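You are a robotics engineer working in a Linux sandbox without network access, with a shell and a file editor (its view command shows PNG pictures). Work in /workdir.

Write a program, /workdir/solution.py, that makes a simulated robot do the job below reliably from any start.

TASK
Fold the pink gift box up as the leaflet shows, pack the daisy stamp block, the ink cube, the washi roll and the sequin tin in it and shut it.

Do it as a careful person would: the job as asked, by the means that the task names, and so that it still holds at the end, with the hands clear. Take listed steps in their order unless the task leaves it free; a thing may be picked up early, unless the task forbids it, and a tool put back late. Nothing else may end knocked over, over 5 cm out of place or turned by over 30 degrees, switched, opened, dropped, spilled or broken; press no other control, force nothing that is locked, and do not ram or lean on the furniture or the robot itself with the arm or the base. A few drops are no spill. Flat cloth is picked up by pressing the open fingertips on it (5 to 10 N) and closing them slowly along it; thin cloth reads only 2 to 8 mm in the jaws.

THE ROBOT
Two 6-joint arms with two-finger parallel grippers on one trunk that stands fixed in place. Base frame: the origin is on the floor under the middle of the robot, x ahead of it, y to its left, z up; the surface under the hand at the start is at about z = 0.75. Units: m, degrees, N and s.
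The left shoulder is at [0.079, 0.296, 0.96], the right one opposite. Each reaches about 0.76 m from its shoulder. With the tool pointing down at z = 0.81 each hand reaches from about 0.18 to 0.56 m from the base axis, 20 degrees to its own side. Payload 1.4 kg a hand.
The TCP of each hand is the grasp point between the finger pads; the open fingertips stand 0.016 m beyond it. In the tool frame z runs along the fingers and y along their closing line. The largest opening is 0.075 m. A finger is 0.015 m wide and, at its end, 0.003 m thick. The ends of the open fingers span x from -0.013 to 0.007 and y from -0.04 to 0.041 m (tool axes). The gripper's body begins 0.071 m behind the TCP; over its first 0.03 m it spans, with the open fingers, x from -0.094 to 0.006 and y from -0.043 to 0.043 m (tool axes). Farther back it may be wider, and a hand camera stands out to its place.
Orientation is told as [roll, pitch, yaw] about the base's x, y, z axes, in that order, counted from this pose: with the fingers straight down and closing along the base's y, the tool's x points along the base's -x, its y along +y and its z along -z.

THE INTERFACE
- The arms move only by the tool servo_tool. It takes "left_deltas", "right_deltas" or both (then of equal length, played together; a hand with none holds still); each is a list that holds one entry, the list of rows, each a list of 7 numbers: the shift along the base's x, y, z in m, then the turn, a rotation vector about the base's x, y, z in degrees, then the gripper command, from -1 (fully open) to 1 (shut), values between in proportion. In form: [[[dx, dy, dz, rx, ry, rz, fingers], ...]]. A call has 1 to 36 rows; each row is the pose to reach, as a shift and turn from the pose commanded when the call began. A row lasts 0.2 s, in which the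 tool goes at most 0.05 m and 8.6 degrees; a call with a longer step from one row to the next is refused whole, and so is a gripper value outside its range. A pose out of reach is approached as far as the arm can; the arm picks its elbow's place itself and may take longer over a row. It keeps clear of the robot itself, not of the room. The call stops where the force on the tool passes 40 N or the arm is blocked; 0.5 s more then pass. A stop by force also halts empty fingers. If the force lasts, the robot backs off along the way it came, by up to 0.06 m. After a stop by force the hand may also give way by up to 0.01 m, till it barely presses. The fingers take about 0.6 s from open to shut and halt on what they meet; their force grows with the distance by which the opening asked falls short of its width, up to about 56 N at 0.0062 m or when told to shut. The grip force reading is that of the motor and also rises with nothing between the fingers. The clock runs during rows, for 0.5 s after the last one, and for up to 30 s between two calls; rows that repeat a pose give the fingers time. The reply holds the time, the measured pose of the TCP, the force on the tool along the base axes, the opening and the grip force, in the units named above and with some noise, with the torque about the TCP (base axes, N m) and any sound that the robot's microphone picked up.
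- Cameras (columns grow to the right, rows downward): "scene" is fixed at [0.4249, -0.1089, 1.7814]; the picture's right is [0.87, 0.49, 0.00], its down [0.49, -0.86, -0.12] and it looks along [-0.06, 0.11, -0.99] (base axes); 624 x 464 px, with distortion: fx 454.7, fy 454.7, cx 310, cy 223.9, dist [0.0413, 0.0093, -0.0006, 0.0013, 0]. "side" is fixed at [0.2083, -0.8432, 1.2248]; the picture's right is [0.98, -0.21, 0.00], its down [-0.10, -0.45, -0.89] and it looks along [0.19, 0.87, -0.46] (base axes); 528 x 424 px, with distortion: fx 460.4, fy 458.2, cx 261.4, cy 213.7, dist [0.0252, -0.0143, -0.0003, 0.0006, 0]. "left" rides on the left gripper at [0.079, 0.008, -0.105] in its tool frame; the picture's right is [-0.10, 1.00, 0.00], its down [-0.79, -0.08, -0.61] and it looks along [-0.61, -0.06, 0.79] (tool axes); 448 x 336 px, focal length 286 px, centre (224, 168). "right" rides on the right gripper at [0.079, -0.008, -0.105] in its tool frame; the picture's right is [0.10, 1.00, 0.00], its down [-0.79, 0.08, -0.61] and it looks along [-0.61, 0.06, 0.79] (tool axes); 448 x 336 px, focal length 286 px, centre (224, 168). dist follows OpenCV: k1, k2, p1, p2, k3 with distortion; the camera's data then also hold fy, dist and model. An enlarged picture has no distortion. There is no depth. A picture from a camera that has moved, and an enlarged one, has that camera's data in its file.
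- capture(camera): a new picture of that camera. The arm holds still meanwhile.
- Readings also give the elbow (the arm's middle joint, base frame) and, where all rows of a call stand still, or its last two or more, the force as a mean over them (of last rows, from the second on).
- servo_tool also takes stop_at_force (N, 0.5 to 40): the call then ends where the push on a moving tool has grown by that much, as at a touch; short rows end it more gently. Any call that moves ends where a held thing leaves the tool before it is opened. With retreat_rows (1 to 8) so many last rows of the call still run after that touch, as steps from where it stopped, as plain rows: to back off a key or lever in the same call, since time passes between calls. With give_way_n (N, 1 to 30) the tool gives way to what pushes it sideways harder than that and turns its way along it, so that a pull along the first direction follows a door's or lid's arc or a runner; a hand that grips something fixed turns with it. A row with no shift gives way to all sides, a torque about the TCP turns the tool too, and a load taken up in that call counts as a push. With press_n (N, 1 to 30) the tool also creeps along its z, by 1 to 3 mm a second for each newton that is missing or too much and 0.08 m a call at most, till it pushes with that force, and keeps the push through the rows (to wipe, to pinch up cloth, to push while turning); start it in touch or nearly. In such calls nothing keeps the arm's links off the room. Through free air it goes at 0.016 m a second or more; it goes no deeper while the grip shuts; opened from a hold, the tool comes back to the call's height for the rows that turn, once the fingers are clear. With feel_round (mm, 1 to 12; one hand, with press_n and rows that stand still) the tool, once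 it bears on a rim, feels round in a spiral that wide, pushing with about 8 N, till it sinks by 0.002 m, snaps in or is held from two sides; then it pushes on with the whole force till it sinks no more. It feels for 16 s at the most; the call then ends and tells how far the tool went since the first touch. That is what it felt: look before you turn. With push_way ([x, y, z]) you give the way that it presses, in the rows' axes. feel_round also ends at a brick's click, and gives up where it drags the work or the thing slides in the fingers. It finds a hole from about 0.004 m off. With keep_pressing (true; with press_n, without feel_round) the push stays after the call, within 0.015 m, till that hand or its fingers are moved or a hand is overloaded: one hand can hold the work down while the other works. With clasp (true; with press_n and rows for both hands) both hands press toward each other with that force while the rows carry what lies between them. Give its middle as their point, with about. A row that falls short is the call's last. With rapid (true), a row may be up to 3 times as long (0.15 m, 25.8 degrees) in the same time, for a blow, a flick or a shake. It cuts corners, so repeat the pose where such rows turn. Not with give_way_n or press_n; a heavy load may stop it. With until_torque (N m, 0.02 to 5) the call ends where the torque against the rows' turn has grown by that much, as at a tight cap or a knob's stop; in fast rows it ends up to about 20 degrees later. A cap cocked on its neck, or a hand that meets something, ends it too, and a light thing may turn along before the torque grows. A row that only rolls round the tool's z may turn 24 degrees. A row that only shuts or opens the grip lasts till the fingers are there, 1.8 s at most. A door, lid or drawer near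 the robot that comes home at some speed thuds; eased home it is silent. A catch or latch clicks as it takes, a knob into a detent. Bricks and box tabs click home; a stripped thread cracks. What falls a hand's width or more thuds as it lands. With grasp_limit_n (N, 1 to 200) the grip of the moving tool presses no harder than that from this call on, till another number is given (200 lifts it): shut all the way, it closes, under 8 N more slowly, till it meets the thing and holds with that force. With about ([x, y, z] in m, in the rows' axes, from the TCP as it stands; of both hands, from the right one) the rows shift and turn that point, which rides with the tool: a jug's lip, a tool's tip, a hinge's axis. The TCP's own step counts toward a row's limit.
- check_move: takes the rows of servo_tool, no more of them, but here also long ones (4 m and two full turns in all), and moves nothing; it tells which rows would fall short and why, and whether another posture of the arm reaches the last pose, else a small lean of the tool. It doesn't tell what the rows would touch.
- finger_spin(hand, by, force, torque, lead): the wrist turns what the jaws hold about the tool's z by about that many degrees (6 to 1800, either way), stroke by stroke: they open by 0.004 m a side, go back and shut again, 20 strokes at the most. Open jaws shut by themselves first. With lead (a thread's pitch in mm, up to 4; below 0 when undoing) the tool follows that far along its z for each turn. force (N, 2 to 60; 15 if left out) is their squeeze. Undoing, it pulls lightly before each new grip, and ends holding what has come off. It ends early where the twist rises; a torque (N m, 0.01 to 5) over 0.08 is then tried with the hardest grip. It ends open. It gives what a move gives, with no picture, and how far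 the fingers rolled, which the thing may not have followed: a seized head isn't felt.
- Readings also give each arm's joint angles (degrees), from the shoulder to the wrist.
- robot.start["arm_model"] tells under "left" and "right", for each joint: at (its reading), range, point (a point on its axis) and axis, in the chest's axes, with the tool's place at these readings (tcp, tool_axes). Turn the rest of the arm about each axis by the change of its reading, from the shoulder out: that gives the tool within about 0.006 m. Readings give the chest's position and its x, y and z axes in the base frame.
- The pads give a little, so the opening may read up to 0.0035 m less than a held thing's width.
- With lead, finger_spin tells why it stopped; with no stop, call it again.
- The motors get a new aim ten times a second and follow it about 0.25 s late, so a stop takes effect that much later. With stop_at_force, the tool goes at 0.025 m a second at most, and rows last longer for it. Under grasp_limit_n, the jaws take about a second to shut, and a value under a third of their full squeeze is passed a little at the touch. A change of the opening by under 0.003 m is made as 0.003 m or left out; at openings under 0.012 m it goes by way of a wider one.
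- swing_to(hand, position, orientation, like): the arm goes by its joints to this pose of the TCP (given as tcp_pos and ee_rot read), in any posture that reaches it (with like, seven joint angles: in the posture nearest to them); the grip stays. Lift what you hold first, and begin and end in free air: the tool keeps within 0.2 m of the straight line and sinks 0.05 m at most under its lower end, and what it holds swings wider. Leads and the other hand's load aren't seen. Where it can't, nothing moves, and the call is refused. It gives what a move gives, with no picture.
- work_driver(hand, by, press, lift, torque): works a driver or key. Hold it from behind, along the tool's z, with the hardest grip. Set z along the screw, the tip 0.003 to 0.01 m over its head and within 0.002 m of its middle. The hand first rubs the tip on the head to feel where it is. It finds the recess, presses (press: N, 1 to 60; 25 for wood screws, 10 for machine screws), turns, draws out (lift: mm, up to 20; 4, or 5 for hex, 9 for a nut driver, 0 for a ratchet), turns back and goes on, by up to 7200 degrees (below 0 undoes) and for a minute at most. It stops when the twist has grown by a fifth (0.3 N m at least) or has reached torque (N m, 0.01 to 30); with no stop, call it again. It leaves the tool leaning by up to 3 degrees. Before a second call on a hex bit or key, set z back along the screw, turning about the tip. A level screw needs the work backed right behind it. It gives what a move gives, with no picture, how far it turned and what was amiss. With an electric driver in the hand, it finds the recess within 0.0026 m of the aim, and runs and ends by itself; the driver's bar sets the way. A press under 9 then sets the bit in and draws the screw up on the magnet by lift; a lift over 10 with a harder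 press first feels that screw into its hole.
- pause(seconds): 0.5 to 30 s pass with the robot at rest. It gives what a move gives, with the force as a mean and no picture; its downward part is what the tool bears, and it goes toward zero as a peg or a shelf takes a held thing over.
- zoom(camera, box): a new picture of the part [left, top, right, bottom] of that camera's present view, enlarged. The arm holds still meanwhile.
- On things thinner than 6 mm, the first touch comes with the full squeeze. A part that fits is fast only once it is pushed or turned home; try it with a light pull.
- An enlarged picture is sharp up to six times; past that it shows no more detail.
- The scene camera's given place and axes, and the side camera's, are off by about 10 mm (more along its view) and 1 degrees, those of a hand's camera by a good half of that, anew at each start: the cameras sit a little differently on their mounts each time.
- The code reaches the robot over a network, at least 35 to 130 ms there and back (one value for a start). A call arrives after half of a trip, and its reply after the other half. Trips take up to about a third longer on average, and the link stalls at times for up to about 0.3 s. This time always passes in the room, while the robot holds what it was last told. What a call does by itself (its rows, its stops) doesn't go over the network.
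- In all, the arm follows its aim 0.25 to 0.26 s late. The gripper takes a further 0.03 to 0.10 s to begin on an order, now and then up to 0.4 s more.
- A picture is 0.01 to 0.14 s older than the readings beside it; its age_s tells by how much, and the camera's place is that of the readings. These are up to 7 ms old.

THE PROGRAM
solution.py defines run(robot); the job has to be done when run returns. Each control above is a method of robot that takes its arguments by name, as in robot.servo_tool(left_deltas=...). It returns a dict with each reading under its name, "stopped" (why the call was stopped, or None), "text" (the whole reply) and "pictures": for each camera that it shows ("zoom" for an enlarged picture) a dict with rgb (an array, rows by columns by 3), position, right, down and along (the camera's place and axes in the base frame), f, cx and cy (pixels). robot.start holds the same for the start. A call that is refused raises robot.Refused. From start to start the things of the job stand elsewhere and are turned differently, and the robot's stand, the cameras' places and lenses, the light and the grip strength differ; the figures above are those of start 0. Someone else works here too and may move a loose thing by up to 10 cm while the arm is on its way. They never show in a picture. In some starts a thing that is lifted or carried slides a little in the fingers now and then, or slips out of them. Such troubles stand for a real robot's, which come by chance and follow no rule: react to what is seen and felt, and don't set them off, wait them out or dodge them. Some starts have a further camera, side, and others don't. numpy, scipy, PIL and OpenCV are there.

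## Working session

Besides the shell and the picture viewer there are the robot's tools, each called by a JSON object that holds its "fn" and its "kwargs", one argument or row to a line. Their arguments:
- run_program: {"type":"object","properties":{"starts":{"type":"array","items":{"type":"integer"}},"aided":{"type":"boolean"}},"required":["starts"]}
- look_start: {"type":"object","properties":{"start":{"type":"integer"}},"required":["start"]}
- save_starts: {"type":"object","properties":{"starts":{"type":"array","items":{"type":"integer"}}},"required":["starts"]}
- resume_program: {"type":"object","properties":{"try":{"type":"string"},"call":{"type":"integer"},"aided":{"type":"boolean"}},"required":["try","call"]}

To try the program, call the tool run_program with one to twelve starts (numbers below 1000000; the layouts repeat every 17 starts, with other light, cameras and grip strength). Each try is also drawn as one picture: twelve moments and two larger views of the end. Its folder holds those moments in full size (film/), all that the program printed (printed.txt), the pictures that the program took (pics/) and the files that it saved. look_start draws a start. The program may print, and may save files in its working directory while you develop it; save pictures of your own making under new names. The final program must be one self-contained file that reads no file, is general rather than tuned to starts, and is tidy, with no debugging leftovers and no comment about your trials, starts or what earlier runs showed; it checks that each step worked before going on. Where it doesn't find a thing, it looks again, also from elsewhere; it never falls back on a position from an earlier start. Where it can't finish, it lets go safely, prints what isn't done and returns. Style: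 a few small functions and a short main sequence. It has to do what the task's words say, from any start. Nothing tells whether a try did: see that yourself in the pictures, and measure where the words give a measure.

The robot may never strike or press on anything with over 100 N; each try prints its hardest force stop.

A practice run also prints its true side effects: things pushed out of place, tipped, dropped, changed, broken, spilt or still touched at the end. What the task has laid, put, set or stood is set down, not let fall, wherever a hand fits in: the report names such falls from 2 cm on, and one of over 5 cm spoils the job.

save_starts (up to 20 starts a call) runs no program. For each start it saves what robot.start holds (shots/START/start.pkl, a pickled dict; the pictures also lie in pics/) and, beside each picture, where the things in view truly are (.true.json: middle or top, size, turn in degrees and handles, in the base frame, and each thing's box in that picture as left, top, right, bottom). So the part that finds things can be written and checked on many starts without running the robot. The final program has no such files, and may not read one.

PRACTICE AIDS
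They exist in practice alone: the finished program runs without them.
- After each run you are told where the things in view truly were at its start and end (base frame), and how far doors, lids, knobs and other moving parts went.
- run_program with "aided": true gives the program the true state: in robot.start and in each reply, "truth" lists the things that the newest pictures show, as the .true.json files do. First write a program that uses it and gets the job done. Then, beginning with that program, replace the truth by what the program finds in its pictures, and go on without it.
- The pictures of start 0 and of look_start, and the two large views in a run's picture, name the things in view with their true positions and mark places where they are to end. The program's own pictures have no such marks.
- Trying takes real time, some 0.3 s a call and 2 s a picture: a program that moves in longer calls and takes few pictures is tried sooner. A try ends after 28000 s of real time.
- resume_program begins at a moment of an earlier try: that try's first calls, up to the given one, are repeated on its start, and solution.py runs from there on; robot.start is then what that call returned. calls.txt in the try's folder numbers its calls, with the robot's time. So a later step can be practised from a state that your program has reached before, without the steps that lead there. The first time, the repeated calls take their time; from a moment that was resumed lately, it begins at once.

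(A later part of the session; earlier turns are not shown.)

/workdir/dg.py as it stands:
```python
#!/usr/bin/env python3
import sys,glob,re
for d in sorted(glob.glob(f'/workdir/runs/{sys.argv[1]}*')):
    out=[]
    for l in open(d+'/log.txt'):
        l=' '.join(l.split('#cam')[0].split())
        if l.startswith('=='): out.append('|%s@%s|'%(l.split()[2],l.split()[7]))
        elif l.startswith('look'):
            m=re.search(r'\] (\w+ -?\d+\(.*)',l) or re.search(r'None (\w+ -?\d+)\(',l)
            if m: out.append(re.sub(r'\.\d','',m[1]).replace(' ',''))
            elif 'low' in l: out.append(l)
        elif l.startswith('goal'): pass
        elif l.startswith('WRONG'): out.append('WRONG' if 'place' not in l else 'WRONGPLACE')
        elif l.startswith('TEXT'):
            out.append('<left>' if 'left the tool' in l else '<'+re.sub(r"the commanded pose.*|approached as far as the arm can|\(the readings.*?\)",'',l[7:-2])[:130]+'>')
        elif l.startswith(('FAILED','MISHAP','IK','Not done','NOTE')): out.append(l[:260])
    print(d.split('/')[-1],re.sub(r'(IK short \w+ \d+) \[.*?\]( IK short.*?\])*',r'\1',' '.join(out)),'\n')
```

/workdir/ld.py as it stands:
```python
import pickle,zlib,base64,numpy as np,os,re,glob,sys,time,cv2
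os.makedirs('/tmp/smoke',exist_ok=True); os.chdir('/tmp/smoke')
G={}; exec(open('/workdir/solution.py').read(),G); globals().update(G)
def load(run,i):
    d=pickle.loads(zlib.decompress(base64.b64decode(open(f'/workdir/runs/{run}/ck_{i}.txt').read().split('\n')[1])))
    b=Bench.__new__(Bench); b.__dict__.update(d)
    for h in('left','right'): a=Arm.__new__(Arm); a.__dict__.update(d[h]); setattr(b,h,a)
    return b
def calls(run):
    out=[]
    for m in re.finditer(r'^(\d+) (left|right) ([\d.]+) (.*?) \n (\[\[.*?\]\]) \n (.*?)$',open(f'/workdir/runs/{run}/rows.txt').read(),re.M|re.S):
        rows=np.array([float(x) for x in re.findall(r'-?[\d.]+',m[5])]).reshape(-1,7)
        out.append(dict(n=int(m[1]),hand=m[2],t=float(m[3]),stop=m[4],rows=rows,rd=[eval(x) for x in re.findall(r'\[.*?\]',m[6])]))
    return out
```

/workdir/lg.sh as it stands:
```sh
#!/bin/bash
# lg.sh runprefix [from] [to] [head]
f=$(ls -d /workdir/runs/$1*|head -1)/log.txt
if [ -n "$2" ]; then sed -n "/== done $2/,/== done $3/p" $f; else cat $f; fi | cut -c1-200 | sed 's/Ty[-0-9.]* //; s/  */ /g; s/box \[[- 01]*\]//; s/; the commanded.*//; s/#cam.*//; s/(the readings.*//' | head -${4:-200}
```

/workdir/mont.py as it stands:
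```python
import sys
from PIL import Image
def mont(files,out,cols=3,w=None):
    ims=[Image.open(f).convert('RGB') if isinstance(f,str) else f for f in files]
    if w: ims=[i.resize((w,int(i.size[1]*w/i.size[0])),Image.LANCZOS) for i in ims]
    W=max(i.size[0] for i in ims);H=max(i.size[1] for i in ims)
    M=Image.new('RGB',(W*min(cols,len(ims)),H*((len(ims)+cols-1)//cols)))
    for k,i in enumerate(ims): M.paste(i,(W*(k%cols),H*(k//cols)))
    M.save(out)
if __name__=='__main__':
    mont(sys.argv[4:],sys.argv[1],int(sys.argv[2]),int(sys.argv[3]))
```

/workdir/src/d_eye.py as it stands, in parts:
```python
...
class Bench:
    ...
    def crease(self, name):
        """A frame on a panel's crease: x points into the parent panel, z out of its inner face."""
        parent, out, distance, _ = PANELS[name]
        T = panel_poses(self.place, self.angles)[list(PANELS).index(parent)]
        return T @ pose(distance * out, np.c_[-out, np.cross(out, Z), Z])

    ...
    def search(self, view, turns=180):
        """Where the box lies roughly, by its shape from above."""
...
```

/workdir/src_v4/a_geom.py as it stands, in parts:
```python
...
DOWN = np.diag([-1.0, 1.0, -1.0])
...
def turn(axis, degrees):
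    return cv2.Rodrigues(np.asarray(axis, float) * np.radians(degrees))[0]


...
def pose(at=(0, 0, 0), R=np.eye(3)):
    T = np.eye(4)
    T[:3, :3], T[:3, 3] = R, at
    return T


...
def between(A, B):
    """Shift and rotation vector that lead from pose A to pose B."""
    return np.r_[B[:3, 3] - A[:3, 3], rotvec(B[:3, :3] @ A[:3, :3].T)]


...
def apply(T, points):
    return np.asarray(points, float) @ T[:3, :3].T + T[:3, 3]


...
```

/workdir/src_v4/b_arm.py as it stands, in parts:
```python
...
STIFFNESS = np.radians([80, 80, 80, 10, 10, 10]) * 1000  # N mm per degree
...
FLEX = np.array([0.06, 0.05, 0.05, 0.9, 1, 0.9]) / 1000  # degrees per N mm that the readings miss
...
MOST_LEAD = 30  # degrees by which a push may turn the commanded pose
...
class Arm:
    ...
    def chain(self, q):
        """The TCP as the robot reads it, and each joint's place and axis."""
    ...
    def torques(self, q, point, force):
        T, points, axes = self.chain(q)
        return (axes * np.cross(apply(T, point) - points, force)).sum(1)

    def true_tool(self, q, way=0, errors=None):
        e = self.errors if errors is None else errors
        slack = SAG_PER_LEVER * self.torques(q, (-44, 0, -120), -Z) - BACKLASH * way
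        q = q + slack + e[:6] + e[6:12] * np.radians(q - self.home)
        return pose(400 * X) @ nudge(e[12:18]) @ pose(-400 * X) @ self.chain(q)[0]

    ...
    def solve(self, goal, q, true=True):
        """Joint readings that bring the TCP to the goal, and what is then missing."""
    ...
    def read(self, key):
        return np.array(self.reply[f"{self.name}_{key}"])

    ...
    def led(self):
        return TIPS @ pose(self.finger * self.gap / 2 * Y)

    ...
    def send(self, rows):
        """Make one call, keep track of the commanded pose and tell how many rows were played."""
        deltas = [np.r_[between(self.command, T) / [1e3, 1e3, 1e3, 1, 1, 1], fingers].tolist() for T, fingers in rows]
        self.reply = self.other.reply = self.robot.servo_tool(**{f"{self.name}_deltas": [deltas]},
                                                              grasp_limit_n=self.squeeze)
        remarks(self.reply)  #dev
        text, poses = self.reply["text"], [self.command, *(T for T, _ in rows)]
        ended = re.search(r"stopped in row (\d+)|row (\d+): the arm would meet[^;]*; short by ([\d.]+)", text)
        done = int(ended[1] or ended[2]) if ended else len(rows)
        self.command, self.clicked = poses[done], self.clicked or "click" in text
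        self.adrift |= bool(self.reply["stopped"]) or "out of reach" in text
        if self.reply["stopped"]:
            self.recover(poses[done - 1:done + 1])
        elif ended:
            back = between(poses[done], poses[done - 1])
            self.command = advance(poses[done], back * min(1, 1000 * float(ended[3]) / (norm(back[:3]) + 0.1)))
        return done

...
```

```bash
cd /workdir; ./dg.py 096 | cut -c1-1500 | sed 's/([-0-9?]*)//g; s/<left> //g; s/<.heard: click[, click]*.>/CLICK/g; s/stopped in //g; s/ hand//g'
```

```text
096_start19 |0@98| fs26 fs50 fs81 fs85 ns2base-0 ns4base-0 ns27base-0 ns37base-0 ns74base-0 ns85base-0 |1@492| nbe88ns84 fbe87fs85 nfe87ns85 ffe88fs86 |2@725| top2 top16 <heard: click, click> front89top82inner97 |3@892| fw0 fw1 fw0 fw1 fw1 fw1 fw1 fw1 fw2 fw1 fw1 FAILED fold_lid_flaps Stuck('the far wing would not stand up') 

096_start20 |0@95| IK short right 3 fs29 IK short right 2 fs70 fs86 ns26base-0 ns43base-0 ns73base0 ns85base0 |1@414| nbe88ns84 fbe88fs73 fs74 nfe85ns86 WRONG ffe19fs74 fs74 IK short left 2 ffe28fs74 fs74 ffe28fs74 fs74 ffe28fs74 fs74 FAILED fold_ears Stuck('the far front ear would not stay in') 

096_start23 |0@101| IK short right 2 fs26 fs62 fs84 ns26base-0 ns45base-0 ns76base-0 ns87base-0 |1@390| nbe88ns86 fbe84fs83 nfe87ns88 ffe50fs82 WRONG ffe46fs82 WRONG ffe90fs85 |2@690| top20 <heard: click, click> front89top82inner97 |3@827| fw36 fw71 fw95 nw33lid-0 nw64lid-0 nw94lid-0 flap33 flap67 |4@1139| back33 |5@1219| NOTE the daisy stamp block is not held well NOTE the daisy stamp block is not held well IK short left 2 |6@1396| back33 IK short right 2 lid90back89flap86 WRONG |7@1524| 

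096_start24 |0@100| IK short right 6 fs26 fs41 fs83 fs86 ns25base0 ns49base0 ns76base0 ns87base0 |1@445| nbe90ns86 fbe86fs85 nfe88ns87 ffe86fs84 |2@670| top13 top23 <heard: click, click> front88top82inner97 |3@846| fw0 fw6 fw34 fw67 fw93 nw32lid0 nw66lid0 nw94lid0 flap33 flap70 |4@1252| back34 |5@1335| |6@1472| back34 IK short right 2 lid92back90flap80 |7@1598| 

096_start26 |0@96| fs28 fs63 fs84 ns26base-0 ns48base-0 ns75base-0 ns86base-0 |1@374| nbe88ns86 fbe86fs85 nfe89ns88 ffe87fs85 |2@590| top21 <heard: click, click> front91top82inner97 |3@719| fw31 fw66 fw94 nw33lid-1 nw67lid-1 nw94lid-1 flap32 flap62 flap70 |4@1052| back34 |5@1131| |6@1265| back33 IK short right 2 lid95back88flap86 |7@1389| 

096_start27 |0@98| IK short right 4 fs30 IK short right 8 fs63 <row 23 (right): the force on the tool passed its limit at 44 N ; > MISHAP the far side would not stand up | the right arm was held up ['lay_over', 'play'] fs70 <row 25 (right): the force on the tool passed its limit at 44 N ; > MISHAP the far side would not stand up | the right arm was held up ['lay_over', 'play'] fs74 <row 26 (right): the force on the tool passed its limit at 44 N ; > MISHAP the far side would not stand up | the right arm was held up ['lay_over', 'play'] fs78 <row 24 (right): the force on the tool passed its limit at 40 N ; > MISHAP the far side would not stand up | the right arm was held up ['lay_over', 'play'] fs79 <row 27 (right): the force on the tool passed its limit at 47 N ; > MISHAP the far side would not stand up | the right arm was held up ['lay_over', 'play'] fs81 <row 25 (right): the force on the tool passed its limit at 45 N ; > MISHAP the far side would not stand up | the right arm was held up ['lay_over', 'play'] fs82 <row 25 (right): the force on the tool passed its limit at 52 N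 ; > MISHAP the far side would not stand up | the right arm was held up ['lay_over', 'play'] fs82 <row 25 (right): the force on the tool passed its limit at 42 N ; > MISHAP the far side would not stand up | the right arm was held up ['lay_over'

096_start28 |0@96| fs26 fs39 fs79 fs86 ns25base0 ns34base0 MISHAP the near side would not stand up | the box could not be slid into reach ['move_box', 'until'] <right out of reach, : row 2 (row 2: joint 4 at its end (1 is at the shoulder); short by 0.007 m and 0.0 degrees)> ns34base0 ns55base0 ns74base0 ns85base0 |1@574| nbe89ns82 fbe87fs85 nfe91ns90 WRONG ffe89fs83 |2@804| top13 top22 <heard: click, click> front90top56inner55 WRONG |3@960| fw34 fw61 fw94 nw33lid0 nw62lid0 nw93lid0 flap32 flap65 |4@1286| back33 |5@1364| NOTE the daisy stamp block has been moved |6@1515| back33 lid92back87flap86 |7@1645| 

096_start29 |0@98| IK short right 7 fs22 IK short right 7 fs38 fs79 fs86 ns24base-0 ns36base-0 ns73base-0 ns85base-0 |1@414| nbe87ns84 fbe86fs85 nfe89ns86 ffe86fs86 |2@646| top15 <heard: click, click> front91top82inner97 |3@780| fw29 fw36 fw74 fw94 nw23lid-1 nw54lid-1 nw92lid-1 flap31 flap68 |4@1159| back32 |5@1240| NOTE the daisy stamp block is not held well NOTE the ink cube is not held well |6@1416| back32 lid94back86flap86 |7@1546| 

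096_start30 |0@100| IK short right 4 fs30 fs68 fs86 ns26base0 ns54base0 ns75base0 ns87base0 |1@400| nbe70ns86 WRONG nbe91ns86 fbe88fs86 nfe83ns88 ffe87fs87 |2@670| top17 <heard: click, click> front89top83inner98 |3@816| fw9 fw38 fw69 fw93 nw36lid0 nw76lid0 nw95lid0 flap33 flap68 |4@1174| back34 |5@1253| |6@1390| back33 lid91back89flap86 |7@1517| 

096_start31 |0@99| fs29 fs70 fs86 ns25base0 ns42base0 ns74base0 ns86base0 |1@388| nbe91ns85 fbe87fs85 nfe86ns87 ffe87fs86 |2@639| top17 <heard: click, click> front89top56inner55 |3@791| fw19 fw40 fw77 fw94 nw33lid0 nw68lid0 nw92lid0 flap34 flap68 |4@1196| back34 |5@1300| NOTE the left cannot reach NOTE the left cannot reach NOTE the left cannot reach NOTE the left cannot reach NOTE the left cannot reach FAILED pack_things Stuck('the daisy stamp block is not in the box') 

096_start32 |0@98| fs18 fs35 fs81 fs86 ns23base-0 <row 14 (right): the force on the tool passed its limit at 40 N ; > MISHAP the near side would not stand up | the right arm was held up ['stroke', 'play'] ns27base-0 ns43base0 ns73base-0 ns85base0 |1@440| nbe87ns84 fbe87fs85 nfe87ns86 ffe87fs87 |2@671| top18 <heard: click, click> front88top82inner97 |3@812| fw-0 fw0 fw0 fw0 fw-0 fw1 fw2 fw2 fw33 fw38 fw77 FAILED fold_lid_flaps Stuck('the far wing would not stand up') 

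096_start33 |0@95| fs28 fs62 fs85 ns28base0 ns46base0 ns75base0 ns86base0 |1@384| nbe88ns85 fbe87fs84 nfe81ns81 WRONG WRONG ffe87fs84 |2@630| top19 <heard: click, click> front89top82inner97 |3@762| fw29 fw56 fw93 nw34lid0 nw68lid0 nw94lid0 flap31 flap64 |4@1081| back33 |5@1179| |6@1312| back33 lid92back87flap90 |7@1435| 
```

```bash
cd /workdir && for s in 19 32 27 24 30 31 26 23; do echo "--- $s"; grep '^mount' runs/096_start$s/log.txt | head -1; ./lg.sh 096_start$s 3 4 200 | grep -A2 '^clamp' | grep -v '^--' | cut -c1-100 | paste - - - | sed 's/\t/ | /g; s/ r \[/[/g; s/box \[[^]]*\]//g' | awk 'NR<=3 || NR==9'; done
```

```text
--- 19
mount [-6.6 -0.6 11.2 -0.3]
clamp[ 27 223 0] e [ 1 -2 4] F [-1 1 26] o65/14  fs:89 | begun[ 25 225 1] e [-1 0 6] F [-2 1 23] o65/15  fw:12 | roll[ 27 225 -1] e [ 1 -1 3] F [ 3 0 29] o49/0  fw:0
clamp[ 28 225 0] e [ 1 -2 4] F [-1 1 26] o67/15   | begun[ 26 226 1] e [-1 0 5] F [-2 1 22] o67/16  fw:12 | roll[ 29 225 -2] e [ 2 -1 3] F [ 4 1 30] o47/0  fw:0
clamp[ 28 226 -1] e [ 1 -2 4] F [-2 1 26] o65/13   | begun[ 25 228 1] e [-2 1 6] F [-2 0 23] o64/14  fw:12 | roll[ 28 228 -2] e [1 0 4] F [ 2 1 26] o47/0  fw:0
clamp[ 28 225 -1] e [ 1 -2 4] F [-2 1 26] o67/13   | begun[ 25 226 1] e [-2 0 6] F [-2 1 23] o66/14  fw:12 | roll[ 28 225 -2] e [ 0 -2 3] F [ 3 1 30] o48/0  fw:0
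--- 32
mount [ 3.1  2.5 -0.2  0.1]
clamp[ 33 223 5] e [ 3 -3 5] F [ 1 0 28] o70/14  fs:90 | begun[ 31 224 5] e [ 1 -2 5] F [-1 0 22] o70/10  fw:12 | roll[ 31 222 2] e [ 1 -4 2] F [ 2 -1 28] o50/0  fw:0
clamp[ 31 221 5] e [ 3 -3 5] F [ 2 1 28] o69/10   | begun[ 29 223 5] e [1 0 5] F [-2 -1 23] o68/14  fw:11 | roll[ 30 221 2] e [ 1 -3 3] F [ 2 0 26] o51/0  fw:0
clamp[ 30 221 4] e [ 3 -3 5] F [ 1 1 28] o67/9   | begun[ 27 224 5] e [0 0 5] F [-1 1 23] o66/14  fw:11 | roll[ 28 222 2] e [ 1 -2 3] F [ 2 -1 24] o48/0  fw:0
clamp[ 29 223 4] e [ 3 -3 5] F [ 4 1 28] o68/13   | begun[ 27 226 5] e [1 0 5] F [-1 0 22] o67/16  fw:12 | roll[ 18 226 6] e [-8 0 7] F [-1 -2 22] o50/4  fw:66
--- 27
mount [-1.  -4.1 -4.8 -0.7]
clamp[ 27 223 6] e [ 4 -3 5] F [ 3 0 29] o65/10  fs:90 | begun[ 25 224 5] e [ 2 -2 5] F [ 0 0 24] o64/14  fw:10 | roll[ 14 221 7] e [-9 -6 6] F [-5 -2 17] o48/4  fw:60
--- 24
mount [ 4.9  1.7  4.6 -0.1]
clamp[ 26 221 6] e [ 3 -4 5] F [ 2 -1 28] o64/14  fs:90 | begun[ 24 223 6] e [ 1 -2 5] F [-1 -1 23] o63/12  fw:10 | roll[ 24 221 3] e [ 1 -4 2] F [ 2 -1 25] o49/0  fw:0
clamp[ 31 223 6] e [ 3 -3 5] F [ 1 1 28] o68/13   | begun[ 28 225 6] e [ 1 -1 5] F [ 0 0 24] o67/16  fw:12 | roll[ 27 224 4] e [ 0 -2 2] F [ 3 -1 27] o50/0  fw:6
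clamp[ 30 224 6] e [ 3 -3 5] F [ 3 -1 29] o67/11   | begun[ 28 225 6] e [ 1 -3 5] F [-1 -1 23] o66/12  fw:18 | roll[ 19 224 6] e [-8 -4 5] F [-2 -2 22] o46/5  fw:72
--- 30
mount [-5.2  4.6  6.4  0.4]
clamp[ 27 224 7] e [ 3 -2 5] F [ 2 0 28] o64/9  fs:90 | begun[ 25 226 7] e [1 0 4] F [-1 1 22] o64/14  fw:11 | roll[ 26 224 6] e [ 2 -2 3] F [ 4 -1 28] o48/0  fw:8
clamp[ 33 222 7] e [ 3 -3 5] F [ 1 0 29] o69/12   | begun[ 30 224 7] e [1 0 5] F [ 1 0 23] o68/13  fw:19 | roll[ 25 222 7] e [-4 -2 5] F [-4 -3 19] o48/5  fw:79
clamp[ 33 -224 6] e [4 2 3] F [-5 -1 27] o71/15  fw:92 | begun[ 30 -224 6] e [2 2 3] F [-5 -3 26] o70/12  nw:11 | roll[ 23 -225 13] e [-6 1 10] F [-1 -2 27] o54/8  nw:75
--- 31
mount [ 4.  -3.9 -0.8  0.5]
clamp[ 25 225 4] e [ 2 -2 5] F [ 0 0 26] o66/14  fs:90 | begun[ 23 225 5] e [ 0 -2 5] F [ 0 1 23] o65/13  fw:11 | roll[ 20 224 3] e [-2 -3 3] F [ 0 -1 25] o49/0  fw:18
clamp[ 33 -223 5] e [5 2 3] F [-4 0 25] o68/10  fw:94 | begun[ 30 -223 4] e [3 2 3] F [-4 0 27] o67/15  nw:12 | roll[ 21 -223 9] e [-7 2 7] F [-1 0 26] o52/5  nw:70
clamp[29 18 4] e [2 3 4] F [-1 0 28] o68/9  nw:93 | begun[28 17 4] e [1 2 4] F [-2 -1 24] o68/16  flap:9 | roll[19 16 5] e [-8 1 5] F [ 0 1 26] o49/6  flap:66
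--- 26
mount [-1.7 -3.4 10.3 -0.2]
clamp[ 28 225 3] e [ 1 -3 5] F [-1 -1 27] o67/14  fs:90 | begun[ 26 225 3] e [-1 -2 5] F [-1 0 23] o67/15  fw:11 | roll[ 25 227 2] e [-2 -1 4] F [ 1 0 26] o51/5  fw:68
clamp[ 27 -226 4] e [5 1 3] F [ 0 1 27] o68/12  fw:95 | begun[ 27 -225 4] e [5 2 3] F [-1 -1 25] o67/14  nw:10 | roll[ 18 -224 7] e [-4 3 6] F [-1 0 23] o50/6  nw:64
clamp[24 17 4] e [2 2 4] F [ 2 0 26] o65/12  nw:94 | begun[25 16 5] e [3 1 4] F [-1 0 23] o65/13  flap:9 | roll[18 18 6] e [-4 4 5] F [ 1 -1 27] o49/6  flap:64
--- 23
mount [-1.7  2.   4.9 -1. ]
clamp[ 29 222 1] e [ 2 -3 5] F [ 1 0 27] o69/10  fs:90 | begun[ 26 224 2] e [-1 -1 6] F [-2 0 23] o68/14  fw:12 | roll[ 23 224 1] e [-4 -1 5] F [ 1 0 26] o50/6  fw:68
clamp[ 25 -222 2] e [5 1 3] F [ 0 -2 28] o67/11  fw:94 | begun[ 25 -223 2] e [5 0 3] F [-2 -2 25] o66/14  nw:10 | roll[ 17 -222 7] e [-3 1 7] F [ 1 -1 27] o52/6  nw:69
clamp[28 17 3] e [2 2 4] F [ 0 0 27] o67/14  nw:95 | begun[27 16 3] e [1 2 4] F [-2 -2 23] o67/13  flap:10 | TEXT ['stopped in row 14 (right hand): the held thing left the tool
```

```bash
cd /workdir && echo 27; ./lg.sh 096_start27 0 1 24 | cut -c1-130 | grep -v MISHAP; ./dg.py 096_start27 | sed 's/([-0-9?]*)//g; s/<left> //g; s/stopped in //g; s/ hand//g; s/the force on the tool passed its limit at//g; s/MISHAP[^]]*\]//g' | cut -c400-1500;  ./lg.sh 096_start27 3 4 300 | tail -12 | cut -c1-130; grep '^cal\| cal ' runs/096_start{27,19,32}/log.txt | grep right | cut -c1-220
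```

```text
27
== done 0 prepare call 41 sim 98 real 96
goal 404 -170 -3
hold r [ -4 -59 6] e [-3 -1 4] F [-4 -2 22] o5/0  
dragged [ -9. -4. -16.] r [-82 -97 5] e [2 1 3] F [ 7 4 17] o5/0 box [-80 -36 0 0 0] 
 look#3 [ 408. -167.] -3.2 sc 366 off [ 1 -1 1 0 0] 
clamp r [24 33 6] e [4 4 6] F [ 2 -1 29] o69/11 box [ 3 -1 0 0 0] 
begun r [22 32 6] e [3 3 6] F [-1 1 23] o68/14 box [ 3 -1 0 0 0] fs:9
TEXT ['stopped in row 16 (right hand): the held thing left the tool
roll r [15 34 3] e [-5 5 3] F [ 4 3 30] o47/0 box [-5 -2 0 0 0] fs:28
IK short right 4 [ 16.6 63.5 41. 79.7 90.3 -72.5]
IK short right 11 [ 16.1 62.8 41. 77.3 90.4 -73.6]
 look#4 [ 400. -169.] -2.7 sc 445 off [-1 0 1 0 0] fs 30(28.0) 
goal 404 -170 -3
begun r [30 30 6] e [2 2 5] F [ 0 1 23] o69/5  
roll r [14 30 9] e [-13 2 8] F [-4 3 21] o27/0  fs:119
IK short right 8 [ 16.2 62.8 41. 78.8 90.4 -73.7]
 look#5 [ 391. -167.] -2.3 sc 217 off [-1 -1 1 0 0] fs 63(62.8) 
goal 404 -170 -3
TEXT ['stopped in row 23 (right hand): the force on the tool passed its limit at 44 N 
 look#6 [ 358. -166.] -0.9 sc 402 off [-1 -1 1 0 0] fs 70(?) 
goal 404 -170 -3
hold r [ -5 -61 5] e [-3 -1 2] F [-1 -1 22] o4/0  fs:69
dragged [ 9. -0. -16.] r [ 47 -62 5] e [12 1 3] F [-10 -1 20] o4/1 box [56 1 0 0 0] 
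 |1@716| nbe88ns85 fbe88fs83 nfe86ns88 ffe87fs83 |2@952| top18 <heard: click, click> front89top82inner97 |3@1090| fw30 fw41 fw70 fw94 <row 6 (right): the arm was blocked (hand on something outside); > <row 8 (right): the arm was blocked (hand on something outside); > <row 8 (right): the arm was blocked (hand on something outside); > <row 8 (right): the arm was blocked (hand on something outside); >  nw5lid0 <row 6 (right): the arm was blocked (hand on something outside); > <row 8 (right): the arm was blocked (hand on something outside); > <row 8 (right): the arm was blocked (hand on something outside); > <row 8 (right): the arm was blocked (hand on something outside); >  nw8lid1 WRONG <row 6 (right): the arm was blocked (hand on something outside); > <row 8 (right): the arm was blocked (hand on something outside); > <row 8 (right): the arm was blocked (hand on something outside); > <row 8 (right): the arm was blocked (hand on something outside); >  nw-0lid-0 <row 6 (right): the arm was blocked (hand on something outside); > <row 8 (right): the arm was blocked (hand on something outsid

TEXT ['stopped in row 8 (right hand): the arm was blocked (hand on something outside)
TEXT ['stopped in row 8 (right hand): the arm was blocked (hand on something outside)
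MISHAP the near wing would not stand up | the right arm was held up ['stroke', 'go', 'play']
 look#48 [ 379. -151.] -0.9 sc 268 off [ 0 -1 1 0 0] nw 5(0.2) lid 0(0.0) 
goal 383 -150 0
TEXT ['stopped in row 6 (right hand): the arm was blocked (hand on something outside)
TEXT ['stopped in row 8 (right hand): the arm was blocked (hand on something outside)
TEXT ['stopped in row 8 (right hand): the arm was blocked (hand on something outside)
TEXT ['stopped in row 8 (right hand): the arm was blocked (hand on something outside)
MISHAP the near wing would not stand up | the right arm was held up ['stroke', 'go', 'play']
 look#49 [ 379. -152.] -0.8 sc 273 off [0 0 1 0 0] nw 0(0.2) lid -0(0.0) 
FAILED fold_lid_flaps Stuck('the near wing would not stand up') 
runs/096_start27/log.txt:343.5 625.0 772.5 858.0 982.0 1184.0 cal right [  0.4  -1.7   0.4  -5.6  -0.3   2.7  -0.2   0.1  -0.4   0.    0.2  -0.2 -10.2 -12.3   0.4   0.1  -0.7   0.5   0.3  -0.    0.    0.5  -0.2   0.1]
runs/096_start19/log.txt:428.5 610.5 747.5 874.0 954.5 1130.0 cal right [-0.3 -0.   1.1  1.  -0.9 -0.6  0.1 -0.1 -0.1 -0.   0.  -0.  17.4 -1.  10.1  0.3 -1.2  0.3 -0.  -0.3 -0.   0.  -0.3  0.2]
runs/096_start32/log.txt:375.5 599.5 734.0 845.5 1009.5 1160.5 cal right [-0.2 -1.   1.2 -3.3  0.1  1.  -0.   0.1 -0.   0.1 -0.   0.   9.8  9.   7.4  0.1 -0.9 -0.3  0.2 -0.3 -0.  -0.   0.6  0.2]
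```

```bash
cd /workdir && echo 20; ./lg.sh 096_start20 1 2 22 | cut -c1-130; echo 31; grep '^room\|^goal\|== done' runs/096_start31/log.txt | uniq | tr '\n' ';' | cut -c1-900; grep '^room' runs/096_start*/log.txt | cut -d: -f1,2 | sed 's/runs.096_//; s/.log.txt//'; grep '^goal' runs/096_start20/log.txt | uniq | tr '\n' ';'
```

```text
20
== done 1 fold_sides call 213 sim 414 real 469
goal 414 -230 -11
 look#13 [ 413. -232.] -10.9 sc 241 off [0 0 1 0 0] 
hold l [ 10 116 5] e [-1 -2 -4] F [ 5 -1 32] o60/0  ffe:-8 nfe:-8 ns:86
 look#14 [ 415. -233.] -11.4 sc 161 off [-1 -1 1 0 0] 
ear [ 14. 18. -74.] r [-129 -131 15] e [ 1 1 -1] F [ 0 0 -2] o12/0  nbe:-8
swept r [-74 -57 15] e [-3 -1 -1] F [ 0 -2 0] o30/1  nbe:148 ns:90
 look#15 [ 414. -233.] -11.2 sc 273 off [-1 1 1 0 0] nbe 88(88.9) ns 84(85.1) 
goal 414 -230 -11
ear [ 16. 16. -89.] r [ 126 -133 15] e [ 0 -1 -1] F [-2 1 0] o13/0  
swept r [ 74 -55 16] e [3 0 0] F [ 2 -2 -2] o27/1  fbe:147 fs:84 nbe:89
 look#16 [ 413. -232.] -10.9 sc 271 off [0 0 1 0 0] fbe 88(87.4) fs 73(?) 
 look#17 [ 409. -231.] -10.7 sc 443 off [0 0 1 0 0] fs 74(73.1) 
goal 414 -230 -11
hold r [ 13 -118 1] e [-2 0 -3] F [ 0 -2 28] o60/0  fbe:87 fs:73 ns:85
 look#18 [ 408. -231.] -10.7 sc 242 off [1 0 1 0 0] 
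ear [-14. 18. 74.] l [-129 131 15] e [ 1 -1 -1] F [ 1 0 -1] o12/0  
swept l [-74 58 15] e [-3 2 -1] F [-3 4 0] o33/0  nfe:145 ns:89
 look#19 [ 408. -230.] -10.7 sc 344 off [ 1 -1 1 0 0] nfe 85(88.2) ns 86(86.2) 
WRONG near front ear
goal 414 -230 -11
ear [-35. -6. 77.] l [143 132 15] e [ 0 0 -1] F [-4 2 0] o12/0  
31
room 312 689 1288 [579.1 133.7] [596  28];== done 0 prepare call 41 sim 99 real 96;goal 412 -170 -14;goal 417 -215 -11;== done 1 fold_sides call 185 sim 388 real 449;goal 400 -215 -11;goal 388 -215 -11;== done 2 fold_ears call 267 sim 639 real 736;== done 3 fold_front call 348 sim 791 real 919;goal 391 -150 0;goal 412 -150 0;== done 4 fold_lid_flaps call 537 sim 1196 real 1380;goal 391 -150 0;== done 5 raise_back call 570 sim 1300 real 1493;
start19:room 208 581 1254 [438.8 255.3] [388 160]
start20:room 364 742 1298 [491.9  85.2] [472 -20]
start23:room 204 581 1306 [417.7 246.4] [448 140]
start24:room 212 602 1270 [410.7 199.5] [336 124]
start26:room 180 525 1258 [437.3 157.2] [460  84]
start27:room 264 639 1353 [388.5 222.9] [324 128]
start28:room 316 667 1315 [520.6  75.7] [532 -40]
start29:room 236 590 1304 [464.3 145.1] [528  56]
start30:room 260 623 1288 [390.1 270.8] [400 164]
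start31:room 312 689 1288 [579.1 133.7] [596  28]
start32:room 216 603 1265 [380.4 147.6] [436  56]
start33:room 316 669 1320 [486.1 139. ] [500  24]
goal 464 -266 -20;goal 464 -241 -20;goal 469 -255 -11;goal 414 -230 -11;
```

```bash
cd /workdir && echo 31; ./lg.sh 096_start31 4 6 12 | sed 's/array(//g' | cut -c1-140; python3 - <<'E'
exec(open('/workdir/ld.py').read())
run='096_start27'; b=load(run,1); a=b.right; print(a.low,a.high)
C=calls(run); k=[i for i,c in enumerate(C) if 'force' in c['stop']][0]
def qs(c,base=None):
    print(c['n'],c['stop'][:20],len(c['rows']),c['rows'][-1],c['rd'])
for c in C[k-2:k+1]: qs(c)
print(C[k]['rows'][6::3])
k=[i for i,c in enumerate(C) if 'block' in c['stop']][0]
for c in C[k-2:k+2]: qs(c)
E
```

```text
31
== done 4 fold_lid_flaps call 537 sim 1196 real 1380
goal 391 -150 0
 look#34 [ 392. -151.] -0.0 sc 239 off [0 1 1 0 0] 
hold l [-3 19 12] e [-4 -8 1] F [ 1 -3 23] o5/0  flap:67 front:89
up r [ 1 -93 223] e [ 1 -2 3] F [-2 -1 0] o2/22  flap:54 lid:10
 look#35 [ 394. -154.] -0.3 sc 440 off [-1 2 0 0 0] back 34(33.6) 
== done 5 raise_back call 570 sim 1300 real 1493
 look#36 [ 394. -152.] -0.3 sc 312 off [0 0 0 0 0] 
cargo 0 [99 99] [-99 -99]
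daisy stamp block [645.9 137.1 11. ] [641.8 143.1 9. ] [([648.7, 140. , 18.5]), 0)]
took False l [640 145 8] e [-1 2 -3] F [-2 -1 2] o45/15  flap:67 lid:-0
down l [-41 -38 7] e [-3 0 2] F [ 0 -1 8] o45/16 box [ 13 -150 0 10 0] 
[-148.  -88.   38.  -88.    2. -118.] [173. 118. 175.  88. 178. 118.]
113 None 1 [-0.2 -0.1 -3.  -0.   0.  -0.  -1. ] [[0.4638, -0.2004, 0.7702], [0.0, 2.6, 90.1], [20.5, 47.7, 0.0, 86.9, 46.3, 92.4, -69.6], [1.3, 0.2, 3.1]]
114 None 1 [-0.2 -0.1 -3.  -0.   0.  -0.  -1. ] [[0.4639, -0.2003, 0.7702], [0.0, 2.6, 90.2], [20.5, 47.8, 0.0, 86.8, 46.3, 92.4, -69.7], [-0.4, 0.0, 5.0]]
115 stopped in row 23 (r 23 [-128.2  -10.9  -59.3    1.5    1.9   -3.     0.3] [[0.442, -0.2004, 0.7647], [-29.7, 3.6, 88.4], [27.2, 33.1, 0.0, 126.2, -4.6, 106.7, -65.9], [1.1, 0.8, 3.1]]
[[ -19.1   14.2  -61.7    5.9    3.2   -0.2   -1. ]
 [ -64.     1.7  -41.9    2.9   -2.4   -2.8   -0.9]
 [ -95.8   -6.4  -46.2    1.6   -3.9   -2.4   -0.7]
 [-120.3  -13.8  -52.9    0.3   -5.5   -1.6   -0.4]
 [-137.1  -19.3  -60.7   -0.6   -5.9   -0.9   -0.1]
 [-136.7  -15.1  -62.7    0.8    0.    -2.5    0.2]]
637 None 1 [-0.2  0.1 -3.   0.   0.   0.  -1. ] [[0.253, -0.3521, 0.7668], [-3.9, 2.8, -90.0], [-27.1, 16.4, 0.0, 143.4, 24.9, 89.2, 62.8], [-0.9, -1.5, 7.3]]
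638 None 1 [-0.2  0.1 -3.   0.   0.   0.  -1. ] [[0.2533, -0.3518, 0.7668], [-3.7, 3.3, -90.3], [-27.3, 16.5, 0.0, 143.5, 24.8, 88.8, 62.8], [-2.9, -1.5, 12.1]]
639 stopped in row 6 (ri 6 [-15.5 -14.  -13.   -5.7   3.1  -0.7  -1. ] [[0.2522, -0.352, 0.7655], [-3.2, 3.2, -90.6], [-27.6, 16.3, 0.0, 144.2, 23.9, 88.6, 62.8], [-0.7, -1.7, 5.2]]
640 None 1 [ 0.   0.8  0.8  0.4  0.2 -0.1 -1. ] [[0.2409, 0.5217, 0.994], [0.5, -4.0, 49.4], [-50.4, 9.0, 0.0, 91.1, 75.8, 90.5, -1.0], [0.0, -1.0, 0.2]]
```

```bash
cd /workdir && for d in runs/096*; do echo "${d#*start} $(grep '^over' $d/log.txt | sed 's/Ty[-0-9.]* //; s/box \[[^]]*\]//; s/  */ /g; s/over //; s/\[ /[/g; s/ r / /; s/[nf][bf]e:[-0-9]*//g' | cut -c1-62 | head -5 | tr '\n' '|')"; done; python3 - <<'E'
exec(open('/workdir/ld.py').read())
run='096_start27'
C=calls(run)
for i,c in enumerate(C):
    if 'force' in c['stop']: print(c['n'],c['stop'][:18],len(c['rows']),round(c['t']-C[i-1]['t'],1),C[i-1]['rd'][0],c['rd'][:3])
E
```

```text
19 155 [50 34 5] e [-8 4 3] F [1 0 26] o34/4   fs:142|155 [45 -33 8] e [-11 -2 5] F [1 -1 26] o32/4   ns:142|
20 155 [48 31 0] e [-7 3 -1] F [0 0 24] o32/4   fs:142|155 [47 -30 7] e [-9 0 6] F [4 1 26] o33/4   ns:143|
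23 155 [43 34 3] e [-7 4 2] F [3 0 27] o30/6   fs:139|155 [46 -32 9] e [-12 -1 6] F [3 1 28] o34/5   ns:144|161 [55 222 1] e [-1 -2 0] F [2 0 28] o28/0 fw:157 inner:98|161 [47 -223 6] e [-6 1 4] F [0 0 27] o27/0 nw:158|
24 155 [53 37 5] e [-9 6 3] F [4 0 26] o35/5   fs:143|155 [46 -32 11] e [-13 -2 8] F [2 0 29] o34/5   ns:144|161 [50 220 4] e [-2 -4 2] F [6 -1 32] o29/0 fw:154|161 [45 -223 9] e [-7 3 6] F [-1 1 30] o26/0 inner:98 nw:159|
26 155 [41 35 3] e [-6 4 2] F [2 -1 26] o28/6   fs:140|155 [46 -31 9] e [-12 -1 6] F [1 1 27] o33/6   ns:143|161 [55 223 1] e [0 -1 0] F [2 0 28] o27/0 fw:158 inner:98|161 [48 -224 7] e [-6 1 4] F [1 -1 27] o27/0 nw:157|120 [46 22 5] e [-4 7 2] F [0 0 31] o45/0 flap:117|
27 155 [47 -32 10] e [-11 -3 9] F [1 -1 30] o34/4   ns:145|161 [54 218 4] e [-2 -6 2] F [5 -1 32] o31/0 fw:154 inner:97|
28 155 [47 34 0] e [-7 5 -1] F [-2 0 20] o32/4   fs:141|155 [47 -30 5] e [-10 -1 4] F [3 2 25] o33/4   ns:141|161 [45 230 -2] e [-3 3 -4] F [-2 0 24] o25/0 fw:154|161 [51 -226 4] e [-3 0 2] F [2 0 27] o28/0 inner:96 nw:156|
29 155 [49 33 1] e [-8 2 -1] F [-1 0 22] o33/5   fs:142|155 [47 -31 6] e [-10 -1 5] F [2 1 26] o33/4   ns:142|161 [54 227 -3] e [-2 0 -2] F [-1 1 25] o28/0 fw:157 inner:97|161 [43 -225 4] e [-5 0 3] F [2 0 26] o26/0 nw:154|
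30 155 [48 37 7] e [-6 6 4] F [5 1 28] o31/5   fs:142|155 [46 -31 12] e [-13 -2 8] F [1 -1 28] o34/6   ns:145|161 [55 220 6] e [-2 -6 2] F [3 0 29] o30/0 fw:154 inner:97|161 [50 -225 10] e [-8 0 6] F [-1 -1 29] o28/0 nw:159|
31 155 [46 32 3] e [-6 2 1] F [2 1 27] o31/5   fs:142|155 [47 -32 9] e [-11 -2 7] F [2 1 27] o34/4   ns:143|161 [55 221 3] e [-2 -5 0] F [2 0 26] o30/0 fw:156 inner:97|161 [50 -225 8] e [-7 1 5] F [0 -1 27] o30/0 nw:155|
32 155 [51 35 4] e [-7 6 2] F [2 1 25] o33/5   fs:143|155 [42 -33 10] e [-11 -2 7] F [2 1 28] o32/5   ns:142|
33 155 [43 35 3] e [-6 6 2] F [1 0 26] o29/5   fs:140|155 [45 -32 9] e [-12 -1 6] F [1 1 27] o33/5   ns:143|161 [46 222 2] e [-3 -4 0] F [1 -1 29] o27/0 fw:152|161 [50 -224 7] e [-6 1 4] F [1 1 28] o28/0 inner:98 nw:157|
115 stopped in row 23  23 5.2 [0.4639, -0.2003, 0.7702] [[0.442, -0.2004, 0.7647], [-29.7, 3.6, 88.4], [27.2, 33.1, 0.0, 126.2, -4.6, 106.7, -65.9]]
146 stopped in row 25  25 5.6 [0.4913, -0.1949, 0.7701] [[0.4755, -0.1941, 0.7661], [-26.4, 4.4, 89.4], [25.4, 38.0, 0.0, 114.0, 5.5, 104.9, -68.0]]
161 stopped in row 26  26 5.9 [0.4549, -0.1953, 0.7701] [[0.4451, -0.194, 0.7662], [-22.7, 3.8, 91.9], [26.4, 34.2, 0.0, 119.2, 7.1, 102.4, -68.4]]
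192 stopped in row 24  26 5.2 [0.488, -0.1899, 0.77] [[0.4676, -0.1921, 0.766], [-26.6, 4.0, 92.9], [25.6, 36.1, 0.0, 118.0, 2.3, 103.3, -71.0]]
208 stopped in row 27  27 6.2 [0.4576, -0.1909, 0.77] [[0.4529, -0.1886, 0.7665], [-19.3, 3.2, 94.8], [25.5, 35.7, 0.0, 114.5, 12.7, 99.5, -71.3]]
239 stopped in row 25  27 5.5 [0.4914, -0.1871, 0.7699] [[0.4747, -0.1886, 0.7648], [-25.6, 3.1, 95.9], [24.8, 36.8, 0.0, 116.3, 3.3, 100.7, -74.1]]
254 stopped in row 25  27 5.5 [0.4621, -0.1918, 0.7697] [[0.4463, -0.191, 0.765], [-25.3, 3.1, 97.5], [26.1, 32.7, 0.0, 124.0, 0.0, 100.5, -74.2]]
284 stopped in row 25  27 5.4 [0.4939, -0.1839, 0.7694] [[0.4762, -0.1856, 0.7635], [-26.5, 2.6, 98.4], [24.6, 36.6, 0.0, 117.8, 0.6, 99.4, -76.5]]
301 stopped in row 26  27 6.0 [0.4655, -0.1861, 0.7692] [[0.4536, -0.188, 0.765], [-21.7, 2.9, 99.7], [25.2, 34.3, 0.0, 119.0, 6.4, 98.3, -76.6]]
```

```bash
cd /workdir && cat > stat.py <<'E'
exec(open('/workdir/ld.py').read())
def equil(a,fix=False):
    """true tip force and hand turn for the present aim and push"""
    F=a.frame[:3,:3]; p=a.led()[:3,3]; C=1/STIFFNESS+FLEX
    tq=a.torques(a.q+(a.errors[:6] if fix else 0),p,a.push); tq=tq/max(1,norm(tq*C@a.chain(a.q)[2])/MOST_LEAD)
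    qc=a.q+tq*C; tip=lambda q: apply(a.true_tool(q),p); t0=tip(a.q)
    def res(x):
        q,f=x[:6],x[6:]; J=np.array([(tip(q+0.01*e)-tip(q))/np.radians(0.01) for e in np.eye(6)])
        return np.r_[(qc-q)-C*(J@f),tip(q)-t0]
    x=least_squares(res,np.r_[a.q,a.push]).x
    return (x[6:]@F).round(1),(between(a.true_tool(a.q),a.true_tool(x[:6]))[3:]@F).round(1)
E
mv stat.py statics.py; python3 - <<'E'
exec(open('/workdir/statics.py').read())
for s in (19,27,32,24,28,26):
    b=load(f'096_start{s}',4); a=b.right; out=[]
    for name,along,spin,foot,tilt,gap,fing,push in (('far side',30,-90,50,38,45,1,27),('far wing',225,90,29,-2.8,70,-.3,22),('far wing',225,90,29,8,66,-1,22)):
        a.frame=b.crease(name); a.gap=gap; a.finger=fing; a.push=-push*Z
        a.q=a.solve(a.frame@pose((foot,along,1.5),turn(Y,tilt)@turn(Z,spin)@DOWN)@inv(a.led()),a.home)[0]
        out+= [*equil(a)]
    print(s,a.errors[3:6],*out)
E
```

```text
19 [ 1.  -0.9 -0.6] [  0.8   0.3 -26.5] [ 0.1 -0.   0. ] [  0.7  -0.9 -22.1] [-0.2  0.  -0.2] [  0.8  -0.9 -22.2] [-0.2 -0.  -0.2]
27 [-5.6 -0.3  2.7] [ -2.4  -1.5 -27.5] [-0.5  0.1  0.1] [ -2.5   0.4 -22.1] [0.  0.2 0. ] [ -2.5   0.3 -22.1] [-0.   0.2 -0. ]
32 [-3.3  0.1  1. ] [ -1.   -0.4 -27.5] [-0.1  0.1  0.1] [ -1.    0.1 -22.2] [ 0.1  0.1 -0. ] [ -0.9   0.1 -22.2] [ 0.   0.1 -0. ]
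24 [-4.7  0.6 -2.8] [ -2.1  -0.3 -27.3] [-0.1  0.3  0.1] [ -1.4   0.8 -22.2] [0.3 0.  0. ] [ -1.4   0.9 -22.3] [0.3 0.  0. ]
28 [ 4.5  1.1 -2.2] [  1.9   1.5 -23. ] [ 0.6 -0.2  0.1] [  1.8  -0.5 -22.1] [ 0.1 -0.2  0.1] [  1.9  -0.5 -22.1] [ 0.1 -0.2  0.1]
26 [-1.2  0.5 -3.3] [ -0.1   0.4 -26.4] [0.3 0.1 0.2] [  0.1  -0.1 -22.2] [ 0.1 -0.  -0. ] [  0.2  -0.  -22.3] [ 0.2 -0.1 -0. ]
```

```bash
cd /workdir && python3 - <<'E'
exec(open('/workdir/ld.py').read())
B=[];N=[]
for d in sorted(glob.glob('/workdir/runs/*/rows.txt')):
    run=d.split('/')[-2]; last={}
    for c in calls(run):
        p=last.get(c['hand']); last[c['hand']]=c
        if p is None: continue
        mv=(np.array(c['rd'][0])-p['rd'][0])*1000; r=c['rows']; m=re.search(r'row (\d+)',c['stop']); k=int(m[1]) if m else len(r)
        cm=r[k-1,:3]; step=norm(r[k-1,:3]-(r[k-2,:3] if k>1 else 0))
        rec=(run[:3]+'_'+run[9:],c['n'],k,len(r),round(norm(cm)),round(norm(mv),1),round(mv@cm/(norm(cm)+1e-9),1),round(step,1),round(norm(r[k-1,3:6])),round(norm(c['rd'][3])),round(c['t']-p['t'],1),abs(np.array(c['rd'][2])-p['rd'][2]).max().round(1))
        if 'block' in c['stop']: B.append(rec)
        elif c['stop']=='None' and norm(cm)>10 and norm(mv)<0.15*norm(cm): N.append(rec)
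print('run n row rows cmd moved along step rot F dt dq')
seen=set()
for r in B:
    if (r[0],r[2]) not in seen: print(*r); seen.add((r[0],r[2]))
print(len(B),len(N)); N.sort(key=lambda r:r[5]/r[4])
for r in N[:8]: print(*r)
N.sort(key=lambda r:r[5]); print()
for r in N[:8]: print(*r)
E
grep -h -m3 "blocked" runs/096_start27/log.txt | cut -c1-400 | head -1; grep -n "^639\|^641 " runs/096_start27/calls.txt | cut -c1-300
```

```text
run n row rows cmd moved along step rot F dt dq
057_9 262 1 1 29 8.4 8.4 29.4 4 3 1.3 1.4
059_9 295 1 1 47 28.3 27.8 47.3 6 1 1.3 1.9
070_9 533 7 7 235 2.8 2.8 32.4 43 7 2.5 0.8
071_9 533 7 7 236 3.1 3.0 32.6 43 7 2.6 0.6
086_3 170 8 8 114 0.7 0.7 14.2 19 10 3.5 0.5
094_3 347 3 3 5 3.9 -0.1 1.8 4 7 2.2 8.5
094_3 349 8 8 70 0.8 0.3 8.8 13 5 4.5 2.5
096_27 639 6 6 25 1.7 1.5 4.7 7 6 2.4 0.9
096_27 641 8 8 35 0.2 -0.1 4.4 8 7 3.5 0.1
57 2538
083_4 313 2 2 67 0.2 0.2 33.7 12 35 4.6 0.1
093_6 350 2 2 67 0.2 0.2 33.5 13 34 4.5 0.1
054_9 370 2 2 24 0.1 0.1 12.1 3 14 0.8 0.0
055_9 347 2 2 66 0.3 -0.2 33.2 13 31 44.6 0.2
093_3 473 3 3 106 0.5 0.4 35.2 19 33 26.3 0.3
094_3 356 2 2 72 0.4 0.4 35.7 13 32 9.6 0.2
094_3 358 2 2 72 0.4 0.2 36.2 13 32 3.8 0.1
096_32 342 2 2 67 0.4 -0.2 33.6 14 33 4.2 0.1

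054_9 370 2 2 24 0.1 0.1 12.1 3 14 0.8 0.0
083_4 313 2 2 67 0.2 0.2 33.7 12 35 4.6 0.1
093_6 350 2 2 67 0.2 0.2 33.5 13 34 4.5 0.1
096_30 369 1 1 23 0.2 0.2 23.0 3 1 0.8 0.1
081_4 45 2 2 11 0.2 0.2 8.3 1 13 1.0 0.1
055_9 347 2 2 66 0.3 -0.2 33.2 13 31 44.6 0.2
086_4 47 4 4 27 0.3 0.2 8.1 2 20 1.4 0.1
091_4 47 4 4 27 0.3 0.2 8.1 2 20 1.4 0.1
TEXT ['stopped in row 6 (right hand): the arm was blocked (hand on something outside); the commanded pose is now the measured one']
639:639 1307.6 s servo_tool
641:641 1311.1 s servo_tool
```

```bash
cd /workdir && python3 - <<'E'
exec(open('/workdir/ld.py').read())
B=[];N=[]
for d in sorted(glob.glob('/workdir/runs/0[89]*/rows.txt')):
    run=d.split('/')[-2]; last={}
    for c in calls(run):
        p=last.get(c['hand']); last[c['hand']]=c
        if p is None: continue
        mv=(np.array(c['rd'][0])-p['rd'][0])*1000; r=c['rows']; cm=r[-1,:3]
        rec=(run[:3]+'_'+run[9:],c['n'],c['stop'][:4],len(r),cm.round(),round(norm(mv),1),round(norm(r[-1,3:6])),p['rd'][3],c['rd'][3],c['rd'][0],c['rd'][2][3])
        if len(r)==6 and len(p['rows'])==1 and abs(p['rows'][0,2]+3)<.5 and (r[:,6]==-1).all(): N.append(rec)
        elif 'block' in c['stop'] and run.startswith('086'): B.append(rec)
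N.sort(key=lambda r:r[5]); seen=set()
for r in N:
    if (r[0],r[2]) not in seen and len(seen)<9: print(*r); seen.add((r[0],r[2]))
print(*B,sep='\n')
E
ls runs/096_start27/film; python3 mont.py /tmp/m0.png 2 600 $(ls runs/096_start27/film/*.png | sed -n '10,11p')
```

```text
096_27 729 stop 6 [-15. -15. -13.] 0.4 7 [-2.9, -1.4, 14.5] [-1.9, -0.8, 6.5] [0.2528, -0.3517, 0.7664] 143.3
096_30 495 None 6 [  8.   2. -38.] 0.8 3 [-0.7, 0.9, 3.8] [-0.6, -1.6, 27.4] [0.3625, -0.4414, 0.7692] 99.6
083_8 140 None 6 [-32.   8. -13.] 1.1 9 [-0.6, 0.7, 13.0] [1.2, 1.9, 23.2] [0.2479, -0.2489, 0.7687] 150.5
091_4 530 None 6 [  5.  -4. -42.] 1.1 3 [-1.3, 0.5, 4.3] [-0.4, 4.3, 26.4] [0.3662, -0.4592, 0.7677] 94.6
086_4 67 None 6 [ -0.   5. -50.] 1.2 3 [-0.9, 2.3, 7.2] [-2.5, 1.0, 30.8] [0.4506, -0.2996, 0.7683] 80.6
086_13 467 None 6 [  6.  -0. -40.] 1.3 3 [0.4, 1.5, 5.3] [-2.9, 3.9, 28.5] [0.3641, -0.4553, 0.7689] 97.5
096_27 472 None 6 [  9.  -3. -54.] 1.3 3 [-0.5, -1.5, 5.0] [-2.2, -1.7, 27.9] [0.3831, -0.0677, 0.7699] 74.3
089_4 354 None 6 [-19. -12. -57.] 1.4 6 [-1.8, 0.4, 4.7] [-5.4, 0.8, 27.4] [0.4776, -0.3863, 0.7657] 75.1
093_7 458 None 6 [  7.  -6. -38.] 1.4 4 [0.6, 0.2, 5.3] [-0.3, 2.5, 27.5] [0.3495, -0.4528, 0.7675] 100.8
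('086_3', 170, 'stop', 8, array([ 67.,  -0., -92.]), np.float64(0.7), 19, [-3.4, 0.1, 10.2], [-4.2, -0.2, 9.5], [0.3771, -0.2737, 0.7655], 68.2)
00_0s.png
01_41s.png
02_109s.png
03_161s.png
04_265s.png
05_371s.png
06_578s.png
07_803s.png
08_995s.png
09_1166s.png
10_1441s.png
11_1670s.png
```

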